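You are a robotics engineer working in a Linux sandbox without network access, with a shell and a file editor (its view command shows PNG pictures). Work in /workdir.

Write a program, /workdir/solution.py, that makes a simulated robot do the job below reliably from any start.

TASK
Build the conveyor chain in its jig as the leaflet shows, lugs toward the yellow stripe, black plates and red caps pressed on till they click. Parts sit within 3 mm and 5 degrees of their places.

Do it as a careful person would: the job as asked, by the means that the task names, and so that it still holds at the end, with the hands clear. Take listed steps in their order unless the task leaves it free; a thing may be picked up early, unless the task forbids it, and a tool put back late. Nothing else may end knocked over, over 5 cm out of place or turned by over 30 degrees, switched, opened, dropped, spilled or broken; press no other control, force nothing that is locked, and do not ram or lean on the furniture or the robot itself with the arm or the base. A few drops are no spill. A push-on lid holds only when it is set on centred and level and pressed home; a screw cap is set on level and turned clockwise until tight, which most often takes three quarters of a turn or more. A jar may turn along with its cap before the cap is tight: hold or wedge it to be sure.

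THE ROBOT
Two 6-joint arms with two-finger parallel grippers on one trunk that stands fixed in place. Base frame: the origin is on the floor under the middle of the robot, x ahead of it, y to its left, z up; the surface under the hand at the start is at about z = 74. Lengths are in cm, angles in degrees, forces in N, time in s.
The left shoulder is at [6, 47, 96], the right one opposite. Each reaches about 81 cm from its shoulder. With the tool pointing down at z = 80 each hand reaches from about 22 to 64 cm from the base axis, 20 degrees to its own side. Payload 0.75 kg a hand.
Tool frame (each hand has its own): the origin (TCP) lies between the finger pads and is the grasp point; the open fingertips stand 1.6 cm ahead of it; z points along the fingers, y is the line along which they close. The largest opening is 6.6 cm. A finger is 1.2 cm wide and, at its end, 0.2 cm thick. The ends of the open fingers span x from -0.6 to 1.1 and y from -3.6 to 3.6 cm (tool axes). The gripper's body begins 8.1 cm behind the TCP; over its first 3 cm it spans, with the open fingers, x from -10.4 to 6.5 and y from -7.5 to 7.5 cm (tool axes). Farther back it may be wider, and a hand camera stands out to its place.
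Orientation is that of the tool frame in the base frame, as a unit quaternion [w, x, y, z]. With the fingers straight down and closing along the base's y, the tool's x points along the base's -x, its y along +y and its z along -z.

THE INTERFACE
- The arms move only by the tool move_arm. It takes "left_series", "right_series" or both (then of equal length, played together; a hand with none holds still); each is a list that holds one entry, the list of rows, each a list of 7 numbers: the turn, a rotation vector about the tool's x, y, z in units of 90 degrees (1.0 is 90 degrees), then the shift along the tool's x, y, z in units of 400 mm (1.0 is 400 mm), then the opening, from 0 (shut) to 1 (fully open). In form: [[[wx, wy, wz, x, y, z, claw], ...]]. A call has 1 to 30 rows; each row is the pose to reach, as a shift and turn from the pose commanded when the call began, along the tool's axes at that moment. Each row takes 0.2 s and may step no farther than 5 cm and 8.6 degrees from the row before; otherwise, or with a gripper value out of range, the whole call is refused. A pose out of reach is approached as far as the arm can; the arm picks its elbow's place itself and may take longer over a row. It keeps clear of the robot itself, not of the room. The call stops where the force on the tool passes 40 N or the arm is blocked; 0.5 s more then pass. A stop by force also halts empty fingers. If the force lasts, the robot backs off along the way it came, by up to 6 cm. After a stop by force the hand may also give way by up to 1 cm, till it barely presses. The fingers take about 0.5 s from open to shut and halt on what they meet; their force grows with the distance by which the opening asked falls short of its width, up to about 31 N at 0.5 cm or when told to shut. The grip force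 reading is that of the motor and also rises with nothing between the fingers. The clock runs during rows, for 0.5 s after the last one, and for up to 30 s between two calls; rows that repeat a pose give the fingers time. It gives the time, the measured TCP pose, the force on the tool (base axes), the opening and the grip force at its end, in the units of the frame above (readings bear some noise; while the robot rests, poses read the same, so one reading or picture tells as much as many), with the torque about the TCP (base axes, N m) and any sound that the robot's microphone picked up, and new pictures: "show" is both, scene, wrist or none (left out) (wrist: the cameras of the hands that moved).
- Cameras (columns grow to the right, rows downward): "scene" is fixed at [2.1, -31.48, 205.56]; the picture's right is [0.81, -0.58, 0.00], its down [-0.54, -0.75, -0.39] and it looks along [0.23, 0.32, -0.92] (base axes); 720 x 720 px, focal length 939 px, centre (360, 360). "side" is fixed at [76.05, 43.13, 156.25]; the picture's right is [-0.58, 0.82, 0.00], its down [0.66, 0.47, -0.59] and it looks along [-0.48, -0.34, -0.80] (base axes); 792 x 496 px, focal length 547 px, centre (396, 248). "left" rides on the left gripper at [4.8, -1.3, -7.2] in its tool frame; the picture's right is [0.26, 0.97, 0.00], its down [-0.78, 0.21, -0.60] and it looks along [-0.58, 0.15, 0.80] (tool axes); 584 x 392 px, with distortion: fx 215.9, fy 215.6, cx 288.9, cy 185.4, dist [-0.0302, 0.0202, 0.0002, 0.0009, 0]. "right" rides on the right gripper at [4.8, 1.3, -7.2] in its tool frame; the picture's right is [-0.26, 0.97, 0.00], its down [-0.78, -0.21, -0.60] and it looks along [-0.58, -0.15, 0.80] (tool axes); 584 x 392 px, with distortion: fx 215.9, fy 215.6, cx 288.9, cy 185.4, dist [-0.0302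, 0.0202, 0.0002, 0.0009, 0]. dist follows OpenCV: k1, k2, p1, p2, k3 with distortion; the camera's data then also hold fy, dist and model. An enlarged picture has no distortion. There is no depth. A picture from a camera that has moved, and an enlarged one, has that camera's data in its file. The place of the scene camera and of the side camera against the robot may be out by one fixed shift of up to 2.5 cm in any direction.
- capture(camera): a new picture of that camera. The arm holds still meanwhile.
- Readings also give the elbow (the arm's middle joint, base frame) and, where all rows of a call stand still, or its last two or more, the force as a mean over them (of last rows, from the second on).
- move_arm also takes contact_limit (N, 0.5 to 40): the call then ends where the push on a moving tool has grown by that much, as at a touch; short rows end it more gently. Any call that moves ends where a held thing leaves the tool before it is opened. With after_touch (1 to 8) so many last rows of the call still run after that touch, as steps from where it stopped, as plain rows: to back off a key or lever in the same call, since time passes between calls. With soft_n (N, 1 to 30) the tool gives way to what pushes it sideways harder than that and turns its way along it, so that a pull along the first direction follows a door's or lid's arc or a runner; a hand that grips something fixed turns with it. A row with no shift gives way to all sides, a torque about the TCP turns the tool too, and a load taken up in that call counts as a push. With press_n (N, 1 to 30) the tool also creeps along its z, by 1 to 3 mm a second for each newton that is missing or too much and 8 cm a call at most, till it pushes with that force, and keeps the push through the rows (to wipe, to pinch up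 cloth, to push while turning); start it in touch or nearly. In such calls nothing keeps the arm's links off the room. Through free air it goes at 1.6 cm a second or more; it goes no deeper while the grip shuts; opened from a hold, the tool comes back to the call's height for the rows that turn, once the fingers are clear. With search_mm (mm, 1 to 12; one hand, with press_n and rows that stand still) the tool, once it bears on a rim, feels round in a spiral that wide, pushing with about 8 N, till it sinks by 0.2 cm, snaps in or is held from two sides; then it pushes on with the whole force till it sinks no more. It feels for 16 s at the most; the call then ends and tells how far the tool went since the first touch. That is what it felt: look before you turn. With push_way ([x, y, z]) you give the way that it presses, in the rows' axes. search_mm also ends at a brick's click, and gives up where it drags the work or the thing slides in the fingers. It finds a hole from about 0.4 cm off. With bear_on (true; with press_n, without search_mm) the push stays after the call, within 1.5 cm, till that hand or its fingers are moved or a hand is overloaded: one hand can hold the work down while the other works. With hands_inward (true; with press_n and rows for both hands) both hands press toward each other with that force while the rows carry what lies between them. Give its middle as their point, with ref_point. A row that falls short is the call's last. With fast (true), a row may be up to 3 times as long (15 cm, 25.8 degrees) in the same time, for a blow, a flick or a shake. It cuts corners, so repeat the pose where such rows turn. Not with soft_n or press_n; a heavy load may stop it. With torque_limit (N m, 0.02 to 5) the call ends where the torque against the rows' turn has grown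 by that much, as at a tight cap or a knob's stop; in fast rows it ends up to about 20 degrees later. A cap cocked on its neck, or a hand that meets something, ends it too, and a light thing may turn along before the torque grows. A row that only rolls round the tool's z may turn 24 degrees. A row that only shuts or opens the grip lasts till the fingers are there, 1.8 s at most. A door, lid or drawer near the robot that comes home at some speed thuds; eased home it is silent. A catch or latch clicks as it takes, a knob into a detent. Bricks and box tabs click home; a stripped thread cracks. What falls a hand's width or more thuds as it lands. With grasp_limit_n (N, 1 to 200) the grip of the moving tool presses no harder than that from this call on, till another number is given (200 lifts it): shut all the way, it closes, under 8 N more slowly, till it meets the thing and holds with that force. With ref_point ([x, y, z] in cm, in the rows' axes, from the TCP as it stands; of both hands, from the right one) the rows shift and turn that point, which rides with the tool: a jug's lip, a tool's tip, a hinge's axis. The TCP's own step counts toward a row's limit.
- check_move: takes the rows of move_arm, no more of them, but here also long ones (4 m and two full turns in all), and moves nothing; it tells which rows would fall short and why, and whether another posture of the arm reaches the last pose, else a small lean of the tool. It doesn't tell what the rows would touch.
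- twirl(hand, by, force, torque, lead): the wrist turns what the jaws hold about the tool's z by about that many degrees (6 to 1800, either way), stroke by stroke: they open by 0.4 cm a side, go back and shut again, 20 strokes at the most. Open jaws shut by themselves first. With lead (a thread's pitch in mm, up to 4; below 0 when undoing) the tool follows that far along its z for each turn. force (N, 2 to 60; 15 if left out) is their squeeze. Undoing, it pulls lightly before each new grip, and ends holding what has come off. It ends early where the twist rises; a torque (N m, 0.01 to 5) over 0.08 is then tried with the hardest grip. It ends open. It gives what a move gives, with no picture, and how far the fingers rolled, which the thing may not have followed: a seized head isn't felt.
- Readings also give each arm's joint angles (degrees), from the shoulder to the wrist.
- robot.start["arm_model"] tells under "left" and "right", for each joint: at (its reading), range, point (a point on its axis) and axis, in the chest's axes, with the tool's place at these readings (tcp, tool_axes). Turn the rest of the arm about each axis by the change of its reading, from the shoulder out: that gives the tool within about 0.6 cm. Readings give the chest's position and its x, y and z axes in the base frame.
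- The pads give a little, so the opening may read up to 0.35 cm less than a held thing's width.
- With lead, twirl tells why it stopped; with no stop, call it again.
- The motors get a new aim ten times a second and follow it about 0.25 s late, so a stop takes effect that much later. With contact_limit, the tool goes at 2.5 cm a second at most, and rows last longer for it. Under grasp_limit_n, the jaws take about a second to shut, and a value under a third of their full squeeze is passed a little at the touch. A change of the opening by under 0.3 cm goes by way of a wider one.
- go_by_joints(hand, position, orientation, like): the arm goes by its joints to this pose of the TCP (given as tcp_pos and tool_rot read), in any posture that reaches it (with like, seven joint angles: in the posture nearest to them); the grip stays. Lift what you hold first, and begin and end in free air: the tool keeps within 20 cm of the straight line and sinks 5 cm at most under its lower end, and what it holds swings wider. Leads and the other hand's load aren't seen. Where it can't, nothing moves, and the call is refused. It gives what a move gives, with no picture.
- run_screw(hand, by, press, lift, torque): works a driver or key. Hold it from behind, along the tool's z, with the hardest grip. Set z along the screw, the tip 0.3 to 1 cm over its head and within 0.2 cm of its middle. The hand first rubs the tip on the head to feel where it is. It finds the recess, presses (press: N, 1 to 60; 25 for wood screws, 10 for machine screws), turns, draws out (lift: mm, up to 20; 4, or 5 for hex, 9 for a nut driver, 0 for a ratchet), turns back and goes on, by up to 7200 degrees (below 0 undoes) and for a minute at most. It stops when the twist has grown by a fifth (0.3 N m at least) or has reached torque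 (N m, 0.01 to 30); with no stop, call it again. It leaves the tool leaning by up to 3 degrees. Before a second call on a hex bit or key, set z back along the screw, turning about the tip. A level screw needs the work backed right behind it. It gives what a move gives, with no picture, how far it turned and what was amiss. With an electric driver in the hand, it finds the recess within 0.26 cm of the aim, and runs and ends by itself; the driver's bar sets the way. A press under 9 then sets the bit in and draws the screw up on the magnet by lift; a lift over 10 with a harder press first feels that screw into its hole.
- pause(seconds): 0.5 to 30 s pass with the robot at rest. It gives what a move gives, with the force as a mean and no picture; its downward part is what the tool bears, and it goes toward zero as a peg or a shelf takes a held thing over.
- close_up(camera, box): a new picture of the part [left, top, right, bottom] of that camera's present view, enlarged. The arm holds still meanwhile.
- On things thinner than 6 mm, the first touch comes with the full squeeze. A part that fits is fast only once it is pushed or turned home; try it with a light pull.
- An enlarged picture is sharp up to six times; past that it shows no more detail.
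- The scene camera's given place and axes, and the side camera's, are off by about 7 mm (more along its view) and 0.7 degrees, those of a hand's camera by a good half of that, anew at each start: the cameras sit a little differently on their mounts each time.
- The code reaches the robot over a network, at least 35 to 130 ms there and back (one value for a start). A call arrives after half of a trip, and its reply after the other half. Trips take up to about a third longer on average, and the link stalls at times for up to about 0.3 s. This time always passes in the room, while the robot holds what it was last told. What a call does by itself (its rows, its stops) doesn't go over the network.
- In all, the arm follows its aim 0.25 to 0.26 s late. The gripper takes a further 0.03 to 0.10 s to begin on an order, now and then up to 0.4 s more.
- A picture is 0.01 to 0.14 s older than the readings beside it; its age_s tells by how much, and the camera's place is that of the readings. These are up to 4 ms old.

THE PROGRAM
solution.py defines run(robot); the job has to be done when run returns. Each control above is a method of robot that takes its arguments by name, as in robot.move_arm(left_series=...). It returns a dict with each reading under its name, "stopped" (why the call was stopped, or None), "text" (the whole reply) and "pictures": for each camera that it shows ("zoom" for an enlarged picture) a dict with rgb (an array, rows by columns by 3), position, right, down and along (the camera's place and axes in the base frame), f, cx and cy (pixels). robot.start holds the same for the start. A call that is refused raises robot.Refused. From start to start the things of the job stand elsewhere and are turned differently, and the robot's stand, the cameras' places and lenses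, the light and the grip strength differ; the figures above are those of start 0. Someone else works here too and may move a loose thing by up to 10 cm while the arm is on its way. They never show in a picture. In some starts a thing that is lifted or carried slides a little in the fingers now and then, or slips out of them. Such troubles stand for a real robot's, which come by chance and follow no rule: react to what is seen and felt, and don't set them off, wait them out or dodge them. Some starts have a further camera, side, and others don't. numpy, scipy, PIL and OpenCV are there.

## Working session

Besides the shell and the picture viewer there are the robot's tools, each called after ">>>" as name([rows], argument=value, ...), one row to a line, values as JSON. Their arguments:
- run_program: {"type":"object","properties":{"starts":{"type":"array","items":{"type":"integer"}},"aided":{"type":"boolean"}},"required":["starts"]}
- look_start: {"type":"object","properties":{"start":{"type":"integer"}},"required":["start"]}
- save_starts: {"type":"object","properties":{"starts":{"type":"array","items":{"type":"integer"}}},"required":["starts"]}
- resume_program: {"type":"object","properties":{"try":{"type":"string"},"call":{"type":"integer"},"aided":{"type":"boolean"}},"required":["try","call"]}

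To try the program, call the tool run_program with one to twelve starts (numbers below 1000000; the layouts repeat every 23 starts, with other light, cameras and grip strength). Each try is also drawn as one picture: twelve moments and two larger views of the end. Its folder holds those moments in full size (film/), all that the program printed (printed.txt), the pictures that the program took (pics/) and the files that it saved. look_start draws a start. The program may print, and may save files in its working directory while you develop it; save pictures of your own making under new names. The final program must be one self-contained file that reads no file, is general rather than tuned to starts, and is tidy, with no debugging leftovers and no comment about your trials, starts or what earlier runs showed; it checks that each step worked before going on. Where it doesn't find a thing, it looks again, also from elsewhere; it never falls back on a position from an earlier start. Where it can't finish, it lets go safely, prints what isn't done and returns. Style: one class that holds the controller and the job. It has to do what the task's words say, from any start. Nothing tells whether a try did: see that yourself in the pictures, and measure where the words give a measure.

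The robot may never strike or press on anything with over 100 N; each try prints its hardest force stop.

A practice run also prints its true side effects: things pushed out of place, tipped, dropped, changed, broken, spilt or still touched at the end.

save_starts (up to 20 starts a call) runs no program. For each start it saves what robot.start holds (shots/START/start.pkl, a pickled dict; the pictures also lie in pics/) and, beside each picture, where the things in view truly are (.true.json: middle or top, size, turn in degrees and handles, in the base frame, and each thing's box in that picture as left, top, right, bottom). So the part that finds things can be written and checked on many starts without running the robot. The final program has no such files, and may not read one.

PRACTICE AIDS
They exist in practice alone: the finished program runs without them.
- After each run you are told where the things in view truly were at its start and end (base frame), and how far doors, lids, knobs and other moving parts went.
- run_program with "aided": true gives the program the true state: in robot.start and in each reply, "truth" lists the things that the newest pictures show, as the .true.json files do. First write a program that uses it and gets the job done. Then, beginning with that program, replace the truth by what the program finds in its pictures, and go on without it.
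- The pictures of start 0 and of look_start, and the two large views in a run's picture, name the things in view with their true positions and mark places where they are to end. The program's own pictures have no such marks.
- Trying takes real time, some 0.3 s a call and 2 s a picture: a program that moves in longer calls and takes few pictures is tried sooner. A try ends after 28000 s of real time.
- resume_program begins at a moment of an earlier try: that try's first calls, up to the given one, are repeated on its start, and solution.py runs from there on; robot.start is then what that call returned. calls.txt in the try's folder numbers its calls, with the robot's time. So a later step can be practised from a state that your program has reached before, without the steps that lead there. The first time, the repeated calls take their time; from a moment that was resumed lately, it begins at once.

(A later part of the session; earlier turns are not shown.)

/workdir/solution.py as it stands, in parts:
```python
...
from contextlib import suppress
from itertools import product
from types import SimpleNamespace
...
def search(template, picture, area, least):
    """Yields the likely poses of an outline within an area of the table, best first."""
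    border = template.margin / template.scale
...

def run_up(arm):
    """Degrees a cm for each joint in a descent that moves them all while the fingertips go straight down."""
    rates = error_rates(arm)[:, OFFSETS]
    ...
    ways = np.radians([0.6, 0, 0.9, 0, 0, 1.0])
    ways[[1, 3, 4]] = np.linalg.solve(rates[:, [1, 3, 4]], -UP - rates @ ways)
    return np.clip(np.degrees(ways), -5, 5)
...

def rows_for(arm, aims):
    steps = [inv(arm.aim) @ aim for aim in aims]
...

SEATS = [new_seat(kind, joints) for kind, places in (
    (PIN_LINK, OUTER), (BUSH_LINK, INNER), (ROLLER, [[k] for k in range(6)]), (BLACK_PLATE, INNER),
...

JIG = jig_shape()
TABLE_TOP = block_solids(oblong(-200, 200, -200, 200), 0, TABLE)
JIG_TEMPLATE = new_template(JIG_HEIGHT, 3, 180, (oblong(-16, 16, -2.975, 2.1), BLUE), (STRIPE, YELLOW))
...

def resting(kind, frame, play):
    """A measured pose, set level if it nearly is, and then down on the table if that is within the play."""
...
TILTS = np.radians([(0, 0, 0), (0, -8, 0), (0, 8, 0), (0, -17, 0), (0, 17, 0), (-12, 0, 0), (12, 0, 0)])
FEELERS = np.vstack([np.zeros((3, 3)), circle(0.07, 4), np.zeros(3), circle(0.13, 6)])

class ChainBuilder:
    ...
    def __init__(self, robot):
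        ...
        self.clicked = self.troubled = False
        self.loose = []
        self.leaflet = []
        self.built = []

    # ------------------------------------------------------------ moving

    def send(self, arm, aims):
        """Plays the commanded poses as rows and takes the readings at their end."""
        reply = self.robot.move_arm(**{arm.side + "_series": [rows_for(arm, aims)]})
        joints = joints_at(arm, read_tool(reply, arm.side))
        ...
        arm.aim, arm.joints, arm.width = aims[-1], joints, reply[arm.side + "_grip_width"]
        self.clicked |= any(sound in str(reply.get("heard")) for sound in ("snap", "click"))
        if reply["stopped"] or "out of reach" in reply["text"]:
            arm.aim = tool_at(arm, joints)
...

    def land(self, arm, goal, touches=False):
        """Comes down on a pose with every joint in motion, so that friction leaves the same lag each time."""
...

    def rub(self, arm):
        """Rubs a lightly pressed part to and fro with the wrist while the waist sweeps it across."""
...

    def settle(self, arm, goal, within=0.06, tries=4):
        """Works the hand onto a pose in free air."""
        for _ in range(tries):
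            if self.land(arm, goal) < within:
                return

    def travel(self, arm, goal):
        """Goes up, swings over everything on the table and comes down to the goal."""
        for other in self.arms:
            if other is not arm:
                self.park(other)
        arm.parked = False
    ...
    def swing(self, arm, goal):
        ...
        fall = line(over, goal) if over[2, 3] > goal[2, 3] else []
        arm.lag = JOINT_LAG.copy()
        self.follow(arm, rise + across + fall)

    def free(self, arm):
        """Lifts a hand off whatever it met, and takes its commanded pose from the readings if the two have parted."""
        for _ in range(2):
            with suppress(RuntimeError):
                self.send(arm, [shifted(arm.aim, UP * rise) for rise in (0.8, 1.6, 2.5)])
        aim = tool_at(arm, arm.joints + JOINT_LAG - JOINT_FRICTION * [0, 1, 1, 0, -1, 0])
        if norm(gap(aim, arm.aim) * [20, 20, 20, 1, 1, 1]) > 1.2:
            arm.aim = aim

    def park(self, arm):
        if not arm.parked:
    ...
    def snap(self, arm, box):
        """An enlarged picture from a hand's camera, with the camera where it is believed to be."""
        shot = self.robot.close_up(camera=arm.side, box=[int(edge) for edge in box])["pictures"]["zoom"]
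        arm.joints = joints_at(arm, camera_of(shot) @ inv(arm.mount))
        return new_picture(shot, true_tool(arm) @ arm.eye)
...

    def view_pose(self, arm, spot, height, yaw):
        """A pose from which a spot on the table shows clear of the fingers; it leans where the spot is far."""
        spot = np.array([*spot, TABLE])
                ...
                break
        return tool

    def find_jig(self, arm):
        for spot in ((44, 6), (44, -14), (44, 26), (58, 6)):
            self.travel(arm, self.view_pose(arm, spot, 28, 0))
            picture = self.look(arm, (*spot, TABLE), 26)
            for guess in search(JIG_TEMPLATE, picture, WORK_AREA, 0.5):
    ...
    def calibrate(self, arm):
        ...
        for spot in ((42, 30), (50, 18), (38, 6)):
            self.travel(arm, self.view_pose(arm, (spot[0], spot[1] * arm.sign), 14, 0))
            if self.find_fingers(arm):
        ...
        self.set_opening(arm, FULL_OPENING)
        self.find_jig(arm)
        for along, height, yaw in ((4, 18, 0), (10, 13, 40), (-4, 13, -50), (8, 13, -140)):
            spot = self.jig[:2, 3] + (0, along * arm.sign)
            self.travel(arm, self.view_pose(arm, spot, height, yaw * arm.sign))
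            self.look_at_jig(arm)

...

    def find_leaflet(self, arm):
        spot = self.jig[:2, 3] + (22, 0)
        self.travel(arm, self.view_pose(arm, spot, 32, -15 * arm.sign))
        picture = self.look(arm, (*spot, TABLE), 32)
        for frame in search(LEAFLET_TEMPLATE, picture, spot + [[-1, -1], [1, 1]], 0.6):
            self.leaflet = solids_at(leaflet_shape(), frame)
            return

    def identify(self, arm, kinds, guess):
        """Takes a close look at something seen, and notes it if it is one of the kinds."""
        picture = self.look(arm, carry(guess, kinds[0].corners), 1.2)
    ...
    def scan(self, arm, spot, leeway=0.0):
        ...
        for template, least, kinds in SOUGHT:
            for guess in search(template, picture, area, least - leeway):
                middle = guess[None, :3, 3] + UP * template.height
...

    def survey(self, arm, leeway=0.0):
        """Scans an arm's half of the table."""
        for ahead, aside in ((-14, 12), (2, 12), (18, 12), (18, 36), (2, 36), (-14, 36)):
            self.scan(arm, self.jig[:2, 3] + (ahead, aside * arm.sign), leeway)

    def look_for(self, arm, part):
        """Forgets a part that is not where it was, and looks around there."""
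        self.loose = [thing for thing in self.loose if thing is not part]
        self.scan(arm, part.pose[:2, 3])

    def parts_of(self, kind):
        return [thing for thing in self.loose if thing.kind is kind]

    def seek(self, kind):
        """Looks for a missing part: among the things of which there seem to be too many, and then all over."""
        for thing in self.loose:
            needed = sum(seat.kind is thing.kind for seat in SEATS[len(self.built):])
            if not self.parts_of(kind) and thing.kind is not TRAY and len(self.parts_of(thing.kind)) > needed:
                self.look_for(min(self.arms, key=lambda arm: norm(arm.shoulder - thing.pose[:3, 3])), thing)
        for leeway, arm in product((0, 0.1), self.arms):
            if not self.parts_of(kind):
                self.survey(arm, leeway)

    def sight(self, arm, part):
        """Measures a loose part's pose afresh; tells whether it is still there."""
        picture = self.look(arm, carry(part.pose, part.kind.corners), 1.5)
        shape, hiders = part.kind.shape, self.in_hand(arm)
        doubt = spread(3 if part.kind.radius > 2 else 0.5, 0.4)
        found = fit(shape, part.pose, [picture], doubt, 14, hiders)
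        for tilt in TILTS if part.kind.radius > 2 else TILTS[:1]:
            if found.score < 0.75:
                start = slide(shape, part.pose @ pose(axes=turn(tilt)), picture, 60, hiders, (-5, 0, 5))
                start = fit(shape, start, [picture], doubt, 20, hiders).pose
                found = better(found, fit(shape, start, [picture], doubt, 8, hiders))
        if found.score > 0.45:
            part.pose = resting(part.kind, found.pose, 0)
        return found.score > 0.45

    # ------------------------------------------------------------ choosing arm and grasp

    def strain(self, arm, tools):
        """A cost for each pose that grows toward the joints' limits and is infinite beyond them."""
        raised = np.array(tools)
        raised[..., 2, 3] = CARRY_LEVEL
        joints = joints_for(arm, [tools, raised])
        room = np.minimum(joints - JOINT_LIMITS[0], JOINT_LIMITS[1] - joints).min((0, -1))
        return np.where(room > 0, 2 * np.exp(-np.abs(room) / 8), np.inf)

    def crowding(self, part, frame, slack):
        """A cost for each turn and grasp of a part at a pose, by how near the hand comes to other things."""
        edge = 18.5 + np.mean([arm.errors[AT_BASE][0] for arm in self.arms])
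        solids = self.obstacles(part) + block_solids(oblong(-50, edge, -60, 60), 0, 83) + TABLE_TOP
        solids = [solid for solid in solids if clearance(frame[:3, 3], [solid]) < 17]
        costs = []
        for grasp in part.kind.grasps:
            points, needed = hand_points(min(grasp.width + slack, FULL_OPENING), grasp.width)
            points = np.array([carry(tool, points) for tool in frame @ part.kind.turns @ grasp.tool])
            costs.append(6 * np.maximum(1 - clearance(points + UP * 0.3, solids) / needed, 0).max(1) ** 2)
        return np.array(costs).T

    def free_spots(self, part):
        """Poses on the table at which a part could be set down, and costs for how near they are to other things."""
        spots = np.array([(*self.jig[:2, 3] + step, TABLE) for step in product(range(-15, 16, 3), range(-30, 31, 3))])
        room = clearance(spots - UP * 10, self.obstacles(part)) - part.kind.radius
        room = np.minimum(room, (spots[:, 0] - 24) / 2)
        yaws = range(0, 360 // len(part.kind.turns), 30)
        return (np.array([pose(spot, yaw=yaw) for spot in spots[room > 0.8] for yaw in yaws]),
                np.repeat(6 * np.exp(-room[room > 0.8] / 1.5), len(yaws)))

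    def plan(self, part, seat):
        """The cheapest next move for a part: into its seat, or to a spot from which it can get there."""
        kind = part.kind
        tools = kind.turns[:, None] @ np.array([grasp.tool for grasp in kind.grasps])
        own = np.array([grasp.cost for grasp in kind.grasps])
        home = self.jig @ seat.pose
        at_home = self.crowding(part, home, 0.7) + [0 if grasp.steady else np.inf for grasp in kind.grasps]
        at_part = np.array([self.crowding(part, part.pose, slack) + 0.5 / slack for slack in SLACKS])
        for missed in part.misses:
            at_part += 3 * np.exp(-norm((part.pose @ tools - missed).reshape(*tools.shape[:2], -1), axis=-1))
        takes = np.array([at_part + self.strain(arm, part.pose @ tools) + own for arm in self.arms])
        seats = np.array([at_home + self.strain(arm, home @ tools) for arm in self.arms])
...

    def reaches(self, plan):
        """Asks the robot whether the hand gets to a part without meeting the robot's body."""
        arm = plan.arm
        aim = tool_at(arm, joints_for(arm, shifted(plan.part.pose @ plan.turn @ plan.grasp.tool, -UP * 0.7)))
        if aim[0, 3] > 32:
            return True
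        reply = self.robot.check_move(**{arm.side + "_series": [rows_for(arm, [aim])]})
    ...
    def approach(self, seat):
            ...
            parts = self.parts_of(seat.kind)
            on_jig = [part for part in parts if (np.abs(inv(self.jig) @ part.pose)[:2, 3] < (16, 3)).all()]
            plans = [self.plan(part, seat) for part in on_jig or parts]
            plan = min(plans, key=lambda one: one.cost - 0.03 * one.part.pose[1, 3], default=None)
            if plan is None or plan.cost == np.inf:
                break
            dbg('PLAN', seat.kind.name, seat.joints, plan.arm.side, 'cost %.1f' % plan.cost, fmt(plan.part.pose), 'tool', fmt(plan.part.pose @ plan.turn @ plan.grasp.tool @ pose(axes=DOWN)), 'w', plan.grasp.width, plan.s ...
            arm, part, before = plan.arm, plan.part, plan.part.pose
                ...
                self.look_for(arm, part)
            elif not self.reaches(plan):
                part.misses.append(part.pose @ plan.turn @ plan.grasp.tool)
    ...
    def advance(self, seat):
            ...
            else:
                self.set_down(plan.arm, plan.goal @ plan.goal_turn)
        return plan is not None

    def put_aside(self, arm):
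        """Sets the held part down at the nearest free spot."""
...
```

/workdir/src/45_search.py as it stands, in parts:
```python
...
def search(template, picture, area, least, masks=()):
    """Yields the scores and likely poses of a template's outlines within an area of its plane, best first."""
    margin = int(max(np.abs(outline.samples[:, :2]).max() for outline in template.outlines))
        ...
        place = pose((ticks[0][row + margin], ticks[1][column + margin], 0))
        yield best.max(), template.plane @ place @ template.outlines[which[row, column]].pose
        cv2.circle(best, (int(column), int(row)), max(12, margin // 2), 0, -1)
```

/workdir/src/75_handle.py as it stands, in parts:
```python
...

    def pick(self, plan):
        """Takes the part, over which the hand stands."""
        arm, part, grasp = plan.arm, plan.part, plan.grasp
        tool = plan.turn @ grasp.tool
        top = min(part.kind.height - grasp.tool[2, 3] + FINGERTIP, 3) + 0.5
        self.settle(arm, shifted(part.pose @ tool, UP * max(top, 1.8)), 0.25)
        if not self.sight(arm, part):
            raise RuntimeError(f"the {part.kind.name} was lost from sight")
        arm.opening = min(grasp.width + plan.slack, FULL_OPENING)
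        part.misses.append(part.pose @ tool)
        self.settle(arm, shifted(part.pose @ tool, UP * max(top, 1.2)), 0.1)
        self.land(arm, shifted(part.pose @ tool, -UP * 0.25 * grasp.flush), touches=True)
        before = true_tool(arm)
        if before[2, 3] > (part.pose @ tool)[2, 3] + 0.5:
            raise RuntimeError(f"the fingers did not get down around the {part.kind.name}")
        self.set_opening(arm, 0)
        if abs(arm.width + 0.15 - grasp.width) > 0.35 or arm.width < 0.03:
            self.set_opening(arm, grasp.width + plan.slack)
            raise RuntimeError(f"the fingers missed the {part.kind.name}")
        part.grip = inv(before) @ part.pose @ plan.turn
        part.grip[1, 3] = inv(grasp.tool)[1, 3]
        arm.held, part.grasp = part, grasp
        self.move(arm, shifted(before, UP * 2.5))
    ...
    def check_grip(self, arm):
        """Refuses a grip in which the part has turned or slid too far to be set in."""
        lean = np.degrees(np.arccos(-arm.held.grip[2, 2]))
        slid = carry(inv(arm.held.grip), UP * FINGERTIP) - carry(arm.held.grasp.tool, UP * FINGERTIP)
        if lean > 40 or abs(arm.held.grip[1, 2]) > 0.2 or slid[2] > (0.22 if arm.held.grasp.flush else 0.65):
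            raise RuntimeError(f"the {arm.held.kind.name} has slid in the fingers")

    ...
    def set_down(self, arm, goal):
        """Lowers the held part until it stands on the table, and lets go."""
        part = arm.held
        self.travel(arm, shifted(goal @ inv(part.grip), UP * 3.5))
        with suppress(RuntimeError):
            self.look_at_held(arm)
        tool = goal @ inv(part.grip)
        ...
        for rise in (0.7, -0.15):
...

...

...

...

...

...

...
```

View /workdir/tmp/a.jpg

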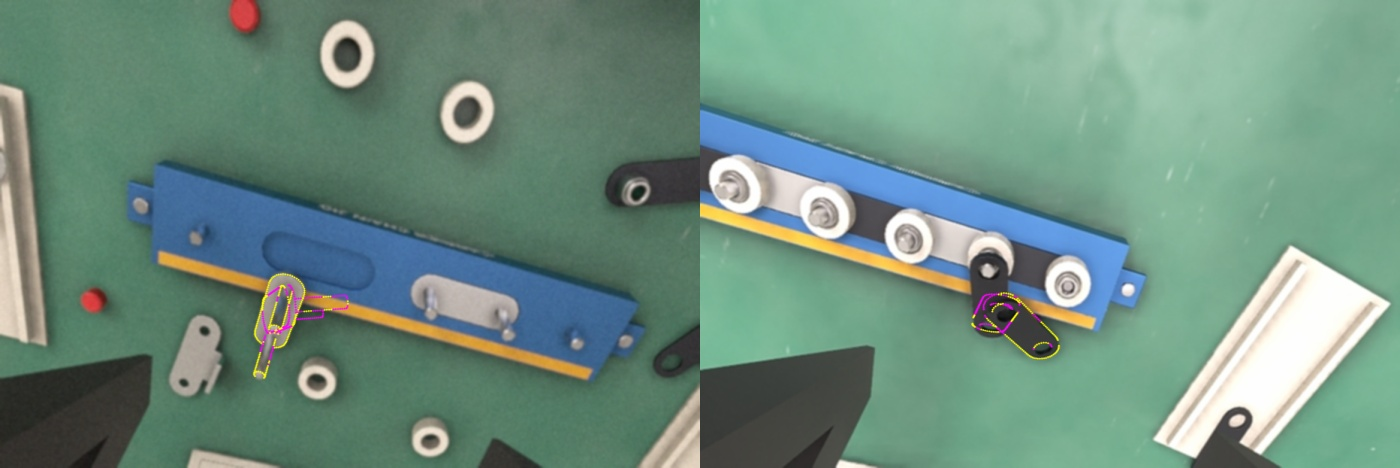

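```bash
cd /workdir && cat > tmp/e.py <<'E'
exec(open('/workdir/tools/ed.py').read())
sub('45','yield best.max(), template','yield template')
sub('45','Yields the scores and likely poses','Yields the likely poses')
sub('00','from itertools import product','from itertools import islice, product')
sub('55','JIG = jig_shape()\n','JIG, LEAFLET = jig_shape(), leaflet_shape()\n')
sub('55','''def resting(''','''def nearly_level(part, lean):
    """How a held part stands on a spot when it is as level as a hand that leans by so many degrees can hold it."""
    lean = np.clip(np.arctan2(part.grip[0, 2], -part.grip[2, 2]), -np.radians(lean), np.radians(lean))
    axes = tipping((np.sin(lean), 0, -np.cos(lean)) @ part.grip[:3, :3], UP)
    return pose(-UP * (part.kind.corners @ axes[2]).min(), axes)


def resting(''')
# arm
sub('50','''def run_up(arm):
    """Degrees a cm for each joint in a descent that moves them all while the fingertips go straight down."""''','''def run_up(arm, back):
    """Degrees a cm for each joint in a descent that moves them all while the fingertips come from straight back."""''')
sub('50','-UP - rates @ ways','-back - rates @ ways')
sub('50','''def rows_for(''','''def realign(arm, lag):
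    """Corrects the belief about the commanded pose, which a stop resets, if friction does not explain a lag."""
    aim = tool_at(arm, joints_at(arm, arm.aim) - lag + JOINT_LAG)
    if norm(gap(aim, arm.aim) * [20, 20, 20, 1, 1, 1]) > 1:
        arm.aim = aim
    arm.lag = JOINT_LAG.copy()


def rows_for(''')
# class
sub('60','''        self.loose = []
        self.leaflet = []
        self.built = []
''','''        self.unready = self.arms[::-1]
        self.loose = []
        self.leaflet = []
        self.built = []
''')
sub('60','''    def send(self''','''    def listen(self, reply):
        """Notes whether a part has clicked home, or has popped off again."""
        heard = str(reply.get("heard"))
        self.clicked = (self.clicked or "snap" in heard or "click" in heard) and not heard.endswith("pop")
        return reply

    def send(self''')
sub('60','''reply = self.robot.move_arm(**{arm.side + "_series": [rows_for(arm, aims)]})''','''reply = self.listen(self.robot.move_arm(**{arm.side + "_series": [rows_for(arm, aims)]}))''')
sub('60','''        self.clicked |= any(sound in str(reply.get("heard")) for sound in ("snap", "click"))
''','')
sub('60','''        shot = self.robot.close_up(camera=arm.side, box=[int(edge) for edge in box])["pictures"]["zoom"]
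''','''        reply = self.listen(self.robot.close_up(camera=arm.side, box=[int(edge) for edge in box]))
        shot = reply["pictures"]["zoom"]
''')
sub('60','''def land(self, arm, goal, touches=False):''','''def land(self, arm, goal, touches=False, back=UP):''')
sub('60','run_up(arm)','run_up(arm, back)')
sub('60','''    def rub(self''','''    def bear(self, arm, push):
        """Adds so many newtons to the hand's push straight down."""
        lead = error_rates(arm)[5, OFFSETS] / JOINT_STIFFNESS
        self.send(arm, [tool_at(arm, joints_at(arm, arm.aim) - lead * (k + 1)) for k in range(push)])

    def rub(self''')
cut('60','    def settle','    def travel','''    def settle(self, arm, goal, within=0.06, tries=4):
        """Works the hand onto a pose in free air."""
        above = np.inf
        for _ in range(tries):
            if self.land(arm, goal) < within:
                return
            before, above = above, true_tool(arm)[2, 3] - goal[2, 3]
            if above > 0.35 and abs(above - before) < 0.06:
                raise RuntimeError(f"the {arm.side} hand has come down on something")

''')
sub('60','''        arm.lag = JOINT_LAG.copy()
        self.follow(arm, rise''','''        realign(arm, arm.lag)
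        self.follow(arm, rise''')
cut('60','    def free','    def park','''    def free(self, arm):
        """Lifts a hand off whatever it met."""
        for _ in range(2):
            with suppress(RuntimeError):
                self.send(arm, [shifted(arm.aim, UP * rise) for rise in (0.8, 1.6, 2.5)])
        realign(arm, joints_at(arm, arm.aim) - arm.joints + JOINT_FRICTION * [0, 1, 1, 0, -1, 0])

''')
sub('60','''    def find_jig(self, arm):
        for spot in ((44, 6), (44, -14), (44, 26), (58, 6)):
            self.travel(arm, self.view_pose(arm, spot, 28, 0))
''','''    def find_jig(self, arm):
        for spot in ((44, 6), (44, -14), (44, 26), (58, 6)):
            self.hover(arm, spot, 28)
''')
sub('60','''    def view_pose(self, arm, spot, height, yaw):
        """A pose from which a spot on the table shows clear of the fingers; it leans where the spot is far."""''','''    def hover(self, arm, spot, height, yaw=0):
        """Takes an empty hand to where a spot on the table shows clear of the fingers; it leans if that is far."""''')
sub('60','''                break
        return tool
''','''                break
        self.travel(arm, tool)
        self.set_opening(arm, FULL_OPENING)
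''')
sub('60','self.travel(arm, self.view_pose(arm, (spot[0], spot[1] * arm.sign), 14, 0))','self.hover(arm, (spot[0], spot[1] * arm.sign), 14)')
sub('60','''        self.set_opening(arm, FULL_OPENING)
        self.find_jig(arm)''','''        self.find_jig(arm)''')
sub('60','''            spot = self.jig[:2, 3] + (0, along * arm.sign)
            self.travel(arm, self.view_pose(arm, spot, height, yaw * arm.sign))
''','''            self.hover(arm, self.jig[:2, 3] + (0, along * arm.sign), height, yaw * arm.sign)
''')
sub('60','FEELERS =','''LOOKOUTS = np.array([(-14, 12), (2, 12), (18, 12), (18, 36), (2, 36), (-14, 36)])
FEELERS =''')
# scan
cut('65','    def find_leaflet','    def identify','''    def find_leaflet(self, arm):
        spot = self.jig[:2, 3] + (22, 0)
        self.hover(arm, spot, 32, -15 * arm.sign)
        picture = self.look(arm, (*spot, TABLE), 32)
        doubt, hiders = spread([0.5, 2, 4], [2, 2, 0.1]), self.in_hand(arm)
        for guess in islice(search(LEAFLET_TEMPLATE, picture, spot + [[-14, -25], [14, 25]], 0.6), 1):
            fits = [fit(LEAFLET, guess @ pose((0, y, 0)), [picture], doubt, 16, hiders) for y in range(-12, 13, 3)]
            self.leaflet = solids_at(LEAFLET, max(fits, key=lambda one: one.score).pose)

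''')
sub('65','''        self.set_opening(arm, FULL_OPENING)
        self.travel(arm, self.view_pose(arm, spot, 32, 0))
''','''        self.hover(arm, spot, 32)
''')
sub('65','search(template, picture, area, least - leeway)','search(template, picture, area + [[-1.5], [1.5]], least - leeway)')
cut('65','    def survey','    def sight','''    def survey(self, arm, leeway=0.0):
        """Scans an arm's half of the table."""
        for spot in self.jig[:2, 3] + LOOKOUTS * (1, arm.sign):
            self.scan(arm, spot, leeway)

    def open_seats(self):
        return [seat for seat in SEATS if not any(seat is done for done in self.built)]

    def parts_of(self, kind):
        return [thing for thing in self.loose if thing.kind is kind]

    def surplus(self, kind):
        return len(self.parts_of(kind)) - sum(seat.kind is kind for seat in self.open_seats())

    def strays(self, arm, kind, picture, point, reach):
        """The likeliest poses near a point of a part that is none of the known things."""
        known = [(thing.kind, thing.pose) for thing in self.loose if self.surplus(thing.kind) <= 0]
        known += [(kind, self.jig @ seat.pose) for seat in self.built if seat.kind is kind]
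        masks = sum((solids_at(one.shape, frame) for one, frame in known), self.leaflet + self.in_hand(arm))
        template = tumbled_template(kind, np.array(point), picture.camera[:3, 3])
        return list(islice(search(template, picture, reach * np.array([[-1, -1], [1, 1]]), 0.55, masks), 3))

    def examine(self, arm, kind, point):
        """Looks from two sides at what may be a part in any pose; notes it and tells so if both pictures agree."""
        views, tries = [], []
        for aside in (-6, 6):
            self.hover(arm, point[:2] + (0, aside), 15)
            picture = self.look(arm, point, kind.radius + 2.5)
            guesses = [self.strays(arm, kind, picture, (*point[:2], TABLE + z), 3) for z in (1.2, 4)]
            views.append((picture, self.in_hand(arm), sum(guesses, [])))
        for order in (views, views[::-1]):
            for frame in order[0][2]:
                fits = []
                for (picture, hiders, _), doubt in zip(order, (spread(10, 1.5), spread(3, 0.4))):
                    start = fit(kind.shape, slide(kind.shape, frame, picture, 25, hiders), [picture], doubt, 16, hiders)
                    fits.append(fit(kind.shape, start.pose, [picture], doubt, 8, hiders))
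                    frame = fits[-1].pose
                score = np.mean([found.score for found in fits])
                dbg('  try %.2f %.2f' % (fits[0].score, fits[1].score), fits[0].count, fits[1].count, fmt(frame))
                if score > 0.55 and -0.7 < carry(frame, kind.corners)[:, 2].min() - TABLE < 6:
                    tries.append((sum((found.score - 0.4) * found.count for found in fits), frame))
        if tries:
            frame = max(tries, key=lambda one: one[0])[1]
            dbg('NOTE found', fmt(frame))
            self.loose.append(SimpleNamespace(kind=kind, pose=resting(kind, frame, 0.3), misses=[]))
        return bool(tries)

    def hunt(self, arm, kind, spot):
        """Looks around a spot for a part that may lie tipped over or on other things; tells whether it was found."""
        self.hover(arm, spot, 32)
        point = (*spot, TABLE + 2)
        guesses = self.strays(arm, kind, self.look(arm, point, 17), point, 13)
        return any(self.examine(arm, kind, carry(guess, kind.middle)) for guess in guesses)

    def look_for(self, arm, part):
        """Forgets a part that is not where it was, and looks around there."""
        self.loose = [thing for thing in self.loose if thing is not part]
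        if self.surplus(part.kind) >= 0 or not self.hunt(arm, part.kind, part.pose[:2, 3]):
            self.scan(arm, part.pose[:2, 3])

    def seek(self, kind):
        """Looks for a missing part: among the things of which there seem to be too many, and then all over."""
        for thing in self.loose:
            if not self.parts_of(kind) and thing.kind is not TRAY and self.surplus(thing.kind) > 0:
                self.look_for(min(self.arms, key=lambda arm: norm(arm.shoulder - thing.pose[:3, 3])), thing)
        for leeway in (0, 0.1):
            for arm in self.arms:
                if not self.parts_of(kind):
                    self.survey(arm, leeway)
            for arm, step in product(self.arms, LOOKOUTS):
                if not self.parts_of(kind):
                    self.hunt(arm, kind, self.jig[:2, 3] + (step - 50 * leeway) * (1, arm.sign))

''')
# plan
cut('70','    def strain',None,'''    def strain(self, arm, tools):
        """A cost for each pose that grows toward the joints' limits and is infinite beyond them."""
        raised = np.array(tools)
        raised[..., 2, 3] = CARRY_LEVEL
        joints = joints_for(arm, [tools, raised])
        room = np.minimum(joints - JOINT_LIMITS[0], JOINT_LIMITS[1] - joints).min((0, -1))
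        costs = 2 * np.exp(-np.abs(room) / 8) + 8 * tools[..., 2, 1] ** 2
        return np.where((room > 0) & (tools[..., 2, 2] < -0.6), costs, np.inf)

    def crowding(self, part, tools, widths, slack):
        """A cost for each pose by how near the hand comes to other things; the last axis runs over the widths."""
        edge = 18.5 + np.mean([arm.errors[AT_BASE][0] for arm in self.arms])
        solids = self.obstacles(part) + block_solids(oblong(-50, edge, -60, 60), 0, 83) + TABLE_TOP
        solids = [solid for solid in solids if clearance(tools[..., :3, 3], [solid]).min() < 16]
        costs = []
        for column, width in zip(tools.swapaxes(0, 1), widths):
            points, needed = hand_points(min(width + slack, FULL_OPENING), width)
            points = np.array([carry(tool, points) for tool in column])
            costs.append(6 * np.maximum(1 - clearance(points + UP * 0.3, solids) / needed, 0).max(1) ** 2)
        return np.array(costs).T

    def free_spots(self, part):
        """Poses on the table at which a part could be set down, and costs for how near they are to other things."""
        spots = np.array([(*self.jig[:2, 3] + step, TABLE) for step in product(range(-15, 16, 3), range(-30, 31, 3))])
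        room = clearance(spots - UP * 10, self.obstacles(part)) - part.kind.radius
        room = np.minimum(room, (spots[:, 0] - 24) / 2)
        yaws = range(0, 360 // len(part.kind.turns), 30)
        return (np.array([pose(spot, yaw=yaw) for spot in spots[room > 0.8] for yaw in yaws]),
                np.repeat(6 * np.exp(-room[room > 0.8] / 1.5), len(yaws)))

    def takes(self, part, grasps):
        """The cost of picking a part up for each arm, slack, turn and grasp."""
        tools = part.pose @ part.kind.turns[:, None] @ np.array([grasp.tool for grasp in grasps])
        widths = [grasp.width for grasp in grasps]
        costs = np.array([self.crowding(part, tools, widths, slack) + 0.5 / slack for slack in SLACKS])
        costs += [grasp.cost for grasp in grasps] + shunned(part, tools)
        return np.array([costs + self.strain(arm, tools) for arm in self.arms])

    def gives(self, part, seat, takes):
        """Where a part may go next, its seat first, and the cost from there on for each arm, place, turn and grasp."""
        grasps, home = part.kind.grasps, self.jig @ seat.pose
        tools = part.kind.turns[:, None] @ np.array([grasp.tool for grasp in grasps])
        own, widths = np.array([(grasp.cost, grasp.width) for grasp in grasps]).T
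        at_home = self.crowding(part, home @ tools, widths, 0.7) + [0 if grasp.steady else np.inf for grasp in grasps]
        seats = np.array([at_home + self.strain(arm, home @ tools) for arm in self.arms])
        if (takes + seats.min(1)).min() <= DETOUR:
            return [home], seats[:, None]
        spots, near = self.free_spots(part)
        near += DETOUR + 0.02 * norm(spots[:, :3, 3] - home[:3, 3], axis=1)
        there = np.array([self.strain(arm, spots[:, None, None] @ tools) for arm in self.arms])
        onward = (there.min(2) + own + seats.min(1)[:, None]).min((0, 2)) + near
        best = np.argsort((there.min(2) + takes[:, None]).min((0, 2)) + onward)[:24]
        there = there[:, best] + [self.crowding(part, spot @ tools, widths, SLACKS[0]) for spot in spots[best]]
        onward = (there.min(2) + own + seats.min(1)[:, None]).min((0, 2)) + near[best]
        return [home, *spots[best]], np.hstack([seats[:, None], there + onward[:, None, None]])

    def plan(self, part, seat):
        """The cheapest next move for a part: into its seat, to a spot from which it can get there, or upright."""
        kind = part.kind
        tipped = tilt_of(part.pose) > 50 and kind.righting
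        grasps = kind.righting if tipped else kind.grasps
        takes = self.takes(part, grasps)
        goals, gives = ([None], takes[:, :1, :1] < 0) if tipped else self.gives(part, seat, takes.min((1, 2)))
        totals = takes.min((1, 2)) + gives.min((1, 2))
        side, index = least_at(totals)
        slack, turned = least_at(takes[side][..., index])
        goal, goal_turned = least_at(gives[side][..., index])
        return SimpleNamespace(cost=totals.min(), arm=self.arms[side], part=part, grasp=grasps[index],
                               slack=SLACKS[slack], turn=kind.turns[turned], goal=goals[goal],
                               goal_turn=kind.turns[goal_turned], seats=goal == 0 and not tipped)

''')
sub('70','''        goals, gives = ([None], takes[:, :1, :1] < 0) if tipped else self.gives(part, seat, takes.min((1, 2)))
''','''        goals, gives = [None], np.zeros(takes.shape)
        if not tipped:
            goals, gives = self.gives(part, seat, takes.min((1, 2)))
''')
sub('55','''def resting(''','''def shunned(part, tools):
    """A cost for each pose of the hand by how much it is like those that failed with this part."""
    distances = [norm(tools - missed, axis=(-2, -1)) for missed in part.misses]
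    return sum((3 * np.exp(-distance) for distance in distances), np.zeros(tools.shape[:-2]))


def resting(''')
# handle
cut('75','    def pick','        self.set_opening(arm, 0)','''    def pick(self, plan):
        """Takes the part, over which the hand stands."""
        arm, part, grasp = plan.arm, plan.part, plan.grasp
        tool = part.pose @ plan.turn @ grasp.tool
        back = unit(UP - tool[:3, 1] * tool[2, 1])
        top = min(carry(part.pose, part.kind.corners)[:, 2].max() - tool[2, 3] + FINGERTIP, 3) + 0.5
        fingers, around = carry(tool, hand_points(FULL_OPENING, grasp.width)[0][:18]), self.obstacles(part)
        rise = max(top, 1.8)
        while rise < 6 and clearance(fingers + back * rise, around).min() < 0.3:
            rise += 0.5
        self.settle(arm, shifted(tool, back * rise), 0.25)
        if not self.sight(arm, part):
            raise RuntimeError(f"the {part.kind.name} was lost from sight")
        tool = part.pose @ plan.turn @ grasp.tool
        part.misses.append(tool)
        self.set_opening(arm, grasp.width + plan.slack)
        self.settle(arm, shifted(tool, back * max(top, 1.2)), 0.1)
        self.land(arm, shifted(tool, -UP * 0.25 * grasp.flush), True, back)
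        before = true_tool(arm)
        if before[2, 3] > tool[2, 3] + 0.5:
            raise RuntimeError(f"the fingers did not get down around the {part.kind.name}")
''')
sub('75','''        lean = np.degrees(np.arccos(-arm.held.grip[2, 2]))
        slid = carry(inv(arm.held.grip), UP * FINGERTIP) - carry(arm.held.grasp.tool, UP * FINGERTIP)
        if lean > 40 or abs(arm.held.grip[1, 2]) > 0.2 or slid[2] > (0.22 if arm.held.grasp.flush else 0.65):
''','''        grip, grasp = arm.held.grip, arm.held.grasp
        lean, twist = np.degrees(np.arccos(-grip[2, 2])), abs(grip[1, 2]) * max(grasp.width, 3)
        slid = carry(inv(grip), UP * FINGERTIP) - carry(grasp.tool, UP * FINGERTIP)
        if lean > 40 or twist > 0.6 or slid[2] > (0.22 if grasp.flush else 0.65):
''')
sub('75','''        """Lowers the held part until it stands on the table, and lets go."""
        part = arm.held
''','''        """Lowers the held part until it stands on the table, and lets go."""
        part = arm.held
        part.misses.append(goal @ inv(part.grip))
''')
sub('75','''        tool = goal @ inv(part.grip)
        self.settle(arm, shifted(tool, UP * 1.5), 0.25, 2)
''','''        tool = goal @ inv(part.grip)
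        if norm(gap(tool, part.misses[-1])[:3]) > 0.2:
            raise RuntimeError(f"the {part.kind.name} has turned in the fingers")
        self.settle(arm, shifted(tool, UP * 1.5), 0.25, 2)
''')
sub('75','''        part.pose = goal

''','''        part.pose = goal
        if tilt_of(goal) > 8:
            self.look_for(arm, part)

    def put_aside(self, arm):
        """Sets the held part down at a free spot nearby, as level as the hand can."""
        part = arm.held
        spots, near = self.free_spots(part)
        stands = np.array([nearly_level(part, lean) for lean in (25, 32, 39, 46)])
        tools = spots[:, None, None] @ part.kind.turns[:, None] @ stands @ inv(part.grip)
        costs = self.strain(arm, tools) + 0.01 * norm(joints_for(arm, tools) - arm.joints, axis=-1)
        costs += near[:, None, None] + [0.1 * tilt_of(stand) for stand in stands] + shunned(part, tools)
        best = np.argsort(costs.min((1, 2)))[:40]
        tools, costs = tools[best], costs[best] + [self.crowding(part, one, [arm.width] * 4, 1.4) for one in tools[best]]
        while costs.min() < 50 and not self.reaches(arm, tools[least_at(costs)]):
            costs[least_at(costs)[0]] += 50
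        self.set_down(arm, tools[least_at(costs)] @ part.grip)

''')
cut('75','    def enter','    def press_home','''    def enter(self, arm, seat, turned, entry):
        """Gets the held part over the top of a pin, post or bush, or over a pocket's rim."""
        pocket = seat.kind is PIN_LINK
        for attempt, aside in enumerate(FEELERS):
            goal = self.over_seat(arm, seat, turned, entry - (0.35 if pocket else 0.2))
            # A link that is on its pin already can only swing about it to find the post.
            step = np.r_[0, 0, aside[0] / PITCH, 0, 0, 0] if entry == POST_TOP else np.r_[0, 0, 0, aside]
            self.land(arm, nudged(goal, step, goal[:3, 3]), touches=True)
            depth = 0
            if not pocket:
                self.bear(arm, 3)
                depth = self.watch_seat(arm, seat, entry)
            if depth < 0.25 and not self.clicked:
                dbg('MORE %.2f' % depth)
                self.rub(arm)
                depth = self.watch_seat(arm, seat, entry)
            dbg('ENTRY', seat.kind.name, seat.joints, entry, attempt, 'h=%.2f' % (entry - depth), fg(gap(inv(self.jig) @ true_tool(arm) @ arm.held.grip, seat.pose @ turned)), 'click' * self.clicked)
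            if self.clicked or depth > (0.1 if pocket else 0.22):
                return
            self.settle(arm, self.over_seat(arm, seat, turned, entry + 0.3), 0.1, 2)
        raise RuntimeError(f"the {seat.kind.name} did not go on")

''')
sub('75','(5, 9, 13, 17) if','(5, 9, 12) if')
cut('75','    def check_seat','    def insert','''    def tamp(self, arm, seat, part):
        """Presses a loose part home with the shut fingertips, if it is seen to be on its pins."""
        if not (self.look_at_jig(arm) and self.sight(arm, part)):
            return
        aside = np.abs(ends_of(seat, inv(self.jig @ seat.pose) @ part.pose)) - np.abs(ends_of(seat, np.eye(4)))
        dbg('NOTE tamp', np.abs(aside).max(0))
        if (np.abs(aside) > (0.3, 0.3, 0.7)).any():
            return
        self.set_opening(arm, 0)
        tool = true_tool(arm)
        tip = carry(tool, (np.clip(-4 * tool[2, 0], -0.45, 0.45), 0, FINGERTIP))
        tool = shifted(tool, carry(self.jig @ seat.pose, UP * seat.kind.height) - tip)
        self.settle(arm, shifted(tool, UP * 1.6), 0.1)
        self.land(arm, tool, touches=True)
        for _ in range(5):
            if not self.clicked:
                self.bear(arm, 4)
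        self.move(arm, shifted(true_tool(arm), UP * 3.5))
        self.set_opening(arm, FULL_OPENING)

    def shows_from_above(self, arm, seat):
        self.hover(arm, (self.jig @ seat.pose)[:2, 3], 11, -40 * arm.sign)
        return self.look_at_jig(arm) and self.shows(arm, seat)

    def check_seat(self, seat):
        """Counts the part that was left in the jig as built if it has clicked home or is seen at home."""
        arm, part = self.placed
        self.set_opening(arm, FULL_OPENING)
        dbg('NOTE shows' if seat.kind.clicks and not self.shows(arm, seat) else '')
        if seat.kind.clicks and not self.clicked:
            self.tamp(arm, seat, part)
        home = self.clicked if seat.kind.clicks else self.shows(arm, seat) or self.shows_from_above(arm, seat)
        self.placed, self.clicked = None, False
        if home:
            self.loose = [thing for thing in self.loose if thing is not part]
            self.built.append(seat)

''')
sub('75','''        ends = ENDS if len(seat.joints) > 1 else [0]
        return carry(inv(self.jig) @ frame, [(x, 0, 0) for x in ends])[:, 2].max()
''','''        return ends_of(seat, inv(self.jig) @ true_tool(arm) @ arm.held.grip)[:, 2].max()
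''')
sub('75','''def height_of(self, seat, frame):
        """How high over the jig's top the higher end of a part is."""''','''def held_height(self, arm, seat):
        """How high over the jig's top the higher end of the held part is."""''')
s=open('/workdir/src/75_handle.py').read().replace('self.height_of(seat, true_tool(arm) @ arm.held.grip)','self.held_height(arm, seat)');open('/workdir/src/75_handle.py','w').write(s)
sub('55','''SEATS = [''','''def ends_of(seat, frame):
    """Where a part for the seat has its joints when it is at this pose."""
    return carry(frame, [(x, 0, 0) for x in (ENDS if len(seat.joints) > 1 else [0])])


SEATS = [''')
sub('75','''            self.enter(arm, seat, turned, entry)
''','''            if self.held_height(arm, seat) > entry - 0.25:
                self.enter(arm, seat, turned, entry)
''')
# job
sub('80','''    def reaches(self, plan):
        """Asks the robot whether the hand gets to a part without meeting the robot's body."""
        arm = plan.arm
        aim = tool_at(arm, joints_for(arm, shifted(plan.part.pose @ plan.turn @ plan.grasp.tool, -UP * 0.7)))
        if aim[0, 3] > 32:
''','''    def reaches(self, arm, tool):
        """Asks the robot whether the hand gets to a pose without meeting the robot's body."""
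        aim = tool_at(arm, joints_for(arm, shifted(tool, -UP * 0.7)))
        if aim[0, 3] - 25 * aim[0, 2] > 32:
''')
sub('80','not self.reaches(plan)','not self.reaches(arm, part.pose @ plan.turn @ plan.grasp.tool)')
sub('80','''            on_jig = [part for part in parts if (np.abs(inv(self.jig) @ part.pose)[:2, 3] < (16, 3)).all()]
''','''            on_jig = [part for part in parts
                      if (np.abs(carry(inv(self.jig) @ part.pose, part.kind.corners)) < (16, 3, 30)).all(1).any()]
''')
sub('80','fmt(plan.goal))',"plan.goal is not None and fmt(plan.goal))")
sub('80','''            else:
                self.set_down(plan.arm''','''            elif plan.goal is None:
                self.put_aside(plan.arm)
            else:
                self.set_down(plan.arm''')
cut('80','    def put_aside','def run(','''    def check_pin_links(self, arm):
        """Makes sure of the pin links that nothing holds down yet, and looks for any that has left its pocket."""
        held_down = {joint for seat in self.built if seat.kind is BUSH_LINK for joint in seat.joints}
        for seat in self.built:
            if held_down.isdisjoint(seat.joints) and not self.shows_from_above(arm, seat):
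                self.built = [other for other in self.built if other is not seat]
                self.hunt(arm, seat.kind, (self.jig @ seat.pose)[:2, 3])

    def recover(self, arm, seat):
        """Gets a hand clear after trouble, and leaves, puts down or looks for the part that it had."""
        part = arm.held
        if part:
            place = (inv(self.jig) @ true_tool(arm) @ part.grip)[:3, 3]
            lost, low = arm.width < EMPTY, place[2] - seat.entries[0]
            if norm(place[:2] - seat.pose[:2, 3]) < 1 and (self.clicked or low < (3 if lost else -0.5)):
                self.leave(arm)
            elif lost:
                self.let_go(arm)
        self.free(arm)
        if self.placed or self.unready:
            return
        if arm.held:
            self.put_aside(arm)
        elif part:
            self.look_for(arm, part)
        self.check_pin_links(arm)

    def step(self, seat):
        """Does the next thing toward filling a seat; tells whether there is hope of filling it."""
        try:
            if self.troubled:
                for arm in self.arms:
                    if not arm.parked:
                        self.recover(arm, seat)
                self.troubled = False
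            elif self.unready:
                self.prepare(self.unready[0])
                del self.unready[0]
            elif self.placed:
                self.check_seat(seat)
            else:
                return self.advance(seat)
        except (RuntimeError, self.robot.Refused) as trouble:
            dbg('TROUBLE', trouble)
            self.troubled = True
        return True

    def prepare(self, arm):
        self.calibrate(arm)
        if not self.leaflet:
            self.find_leaflet(arm)
        self.survey(arm)
        dbg('COUNTS' * (arm is self.arms[0]), [sum(t.kind is k for t in self.loose) for k in KINDS])

    def finish(self):
        """Puts down whatever is still held, takes the hands away and tells what is not done."""
        for arm in sorted(self.arms * 3, key=lambda one: one.parked):
            try:
                if arm.held:
                    self.put_aside(arm)
                self.park(arm)
            except (RuntimeError, self.robot.Refused):
                arm.held = arm.held if arm.width >= EMPTY else None
                self.free(arm)
        for seat in self.open_seats():
            print(f"Not done: the {seat.kind.name} at joints {seat.joints}.")

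    def work(self):
        """Fills the seats in the leaflet's order, and gives up after thirty steps that get no further."""
        most = steps = 0
        while self.open_seats() and steps < 30 and self.step(self.open_seats()[0]):
            most, steps = max(most, len(self.built)), 0 if len(self.built) > most else steps + 1
        self.finish()


''')
sub('/workdir/tools/dev.py',"_load(job, RESUME[0]); ChainBuilder.prepare = lambda self: None","_load(job, RESUME[0])")
sub('/workdir/tools/dev.py',"""            return r
""","""            elif r.get('heard'): dbg('REPLY', name, dict(heard='pic ' + str(r['heard'])))
            return r
""")
E
python3 tmp/e.py && cat > tmp/drop.py <<'E'
# practice: let parts fall on purpose, to exercise the recovery
_insert = ChainBuilder.insert
def insert(self, arm, seat, turned):
    rng = STATE.setdefault('rng', np.random.default_rng(int(abs(self.robot.start['left_tcp_pos'][0] * 1000 + self.jig[0, 1] * 1e6))))
    done = STATE.setdefault('dropped', [])
    k = [s is seat for s in SEATS].index(True)
    if k in DROPS and k not in done:
        done.append(k)
        T = self.over_seat(arm, seat, turned, 8)
        T = shifted(T, np.r_[rng.uniform(-4.5, 4.5), rng.uniform(0, 5) * arm.sign, 0])
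        if rng.random() < .4: T = nudged(T, np.r_[self.jig[:3, 0] * rng.uniform(.3, .6), 0, 0, 0], T[:3, 3])
        self.travel(arm, T)
        dbg('NOTE drop')
        arm.opening = FULL_OPENING; self.send(arm, [arm.aim]); self.set_opening(arm, 0)
    return _insert(self, arm, seat, turned)
ChainBuilder.insert = insert
E
(echo "DROPS=range(20); SEATS[:]=SEATS[:3]"; cat tmp/drop.py) > tmp/d3.py; ./mk tmp/d3.py; python3 -c "exec(open('solution.py').read().split('# ======== dev')[0])"; awk 'length>120 && !/dbg/' src/*.py
```

```text
        tools, costs = tools[best], costs[best] + [self.crowding(part, one, [arm.width] * 4, 1.4) for one in tools[best]]
```

>>> run_program(starts=[25], aided=true)

```text
start 25: the program ran to its end; ended at 27 s after 21 calls; force stops 0; side effects: none; picture: runs/022_start25/film.png
truly, at the start (base frame, cm): pin link middle [54.3, 5.6, 76.1], turned -150.0 degrees; lug plate middle [46.2, -18.5, 75.4], turned 32.0 degrees; pin link middle [34.6, 13.9, 76.1], turned -75.0 degrees; lug plate middle [30.4, -9.3, 75.0], turned 2.0 degrees; bush link middle [36.1, 49.2, 75.2], turned -91.0 degrees; bush link middle [35.4, 39.5, 75.2], turned -122.0 degrees; bush link middle [28.2, 46.8, 75.2], turned -67.0 degrees; white chain roller middle [35.8, 1.1, 74.8], turned 161.0 degrees; white chain roller middle [26.1, 13.8, 74.8], turned -144.0 degrees; white chain roller middle [32.9, -25.6, 74.8], turned 37.0 degrees; white chain roller middle [23.8, 26.1, 74.8], turned -81.0 degrees; white chain roller middle [26.1, 19.4, 74.8], turned 144.0 degrees; white chain roller middle [62.0, -23.4, 74.8], turned 86.0 degrees; red pin cap middle [40.5, -30.3, 74.6], turned 157.0 degrees; red pin cap middle [26.0, -0.3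, 74.6], turned -45.0 degrees; red pin cap middle [50.4, 0.1, 74.6], turned -152.0 degrees
truly, at the end (base frame, cm): pin link middle [54.3, 5.6, 76.1], turned -150.0 degrees; lug plate middle [46.2, -18.5, 75.4], turned 32.0 degrees; pin link middle [34.6, 13.9, 76.1], turned -75.0 degrees; lug plate middle [30.4, -9.3, 75.0], turned 2.0 degrees; bush link middle [36.1, 49.2, 75.2], turned -91.0 degrees; bush link middle [35.4, 39.5, 75.2], turned -122.0 degrees; bush link middle [28.2, 46.8, 75.2], turned -67.0 degrees; white chain roller middle [35.8, 1.1, 74.8], turned 161.0 degrees; white chain roller middle [26.1, 13.8, 74.8], turned -144.0 degrees; white chain roller middle [32.9, -25.6, 74.8], turned 37.0 degrees; white chain roller middle [23.8, 26.1, 74.8], turned -81.0 degrees; white chain roller middle [26.1, 19.4, 74.8], turned 144.0 degrees; white chain roller middle [62.0, -23.4, 74.8], turned 86.0 degrees; red pin cap middle [40.5, -30.3, 74.6], turned 157.0 degrees; red pin cap middle [26.0, -0.3, 74.6], turned -45.0 degrees; red pin cap middle [50.4, 0.1, 74.6], turned -152.0 degrees
Traceback (most recent call last):
  File "solution.py", line 1722, in run
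    try: job.work()
         ~~~~~~~~^^
  File "solution.py", line 1637, in work
    while self.open_seats() and steps < 30 and self.step(self.open_seats()[0]):
                                               ~~~~~~~~~^^^^^^^^^^^^^^^^^^^^^^
  File "solution.py", line 1603, in step
    self.prepare(self.unready[0])
    ~~~~~~~~~~~~^^^^^^^^^^^^^^^^^
  File "solution.py", line 1618, in prepare
    self.survey(arm)
    ~~~~~~~~~~~^^^^^
  File "solution.py", line 1134, in survey
    self.scan(arm, spot, leeway)
    ~~~~~~~~~^^^^^^^^^^^^^^^^^^^
  File "solution.py", line 1124, in scan
    middle = guess[None, :3, 3] + UP * template.height
                                       ^^^^^^^^^^^^^^^
AttributeError: 'types.SimpleNamespace' object has no attribute 'height'

built 0 calls 21 sim 26 real 27 cpu 2
```

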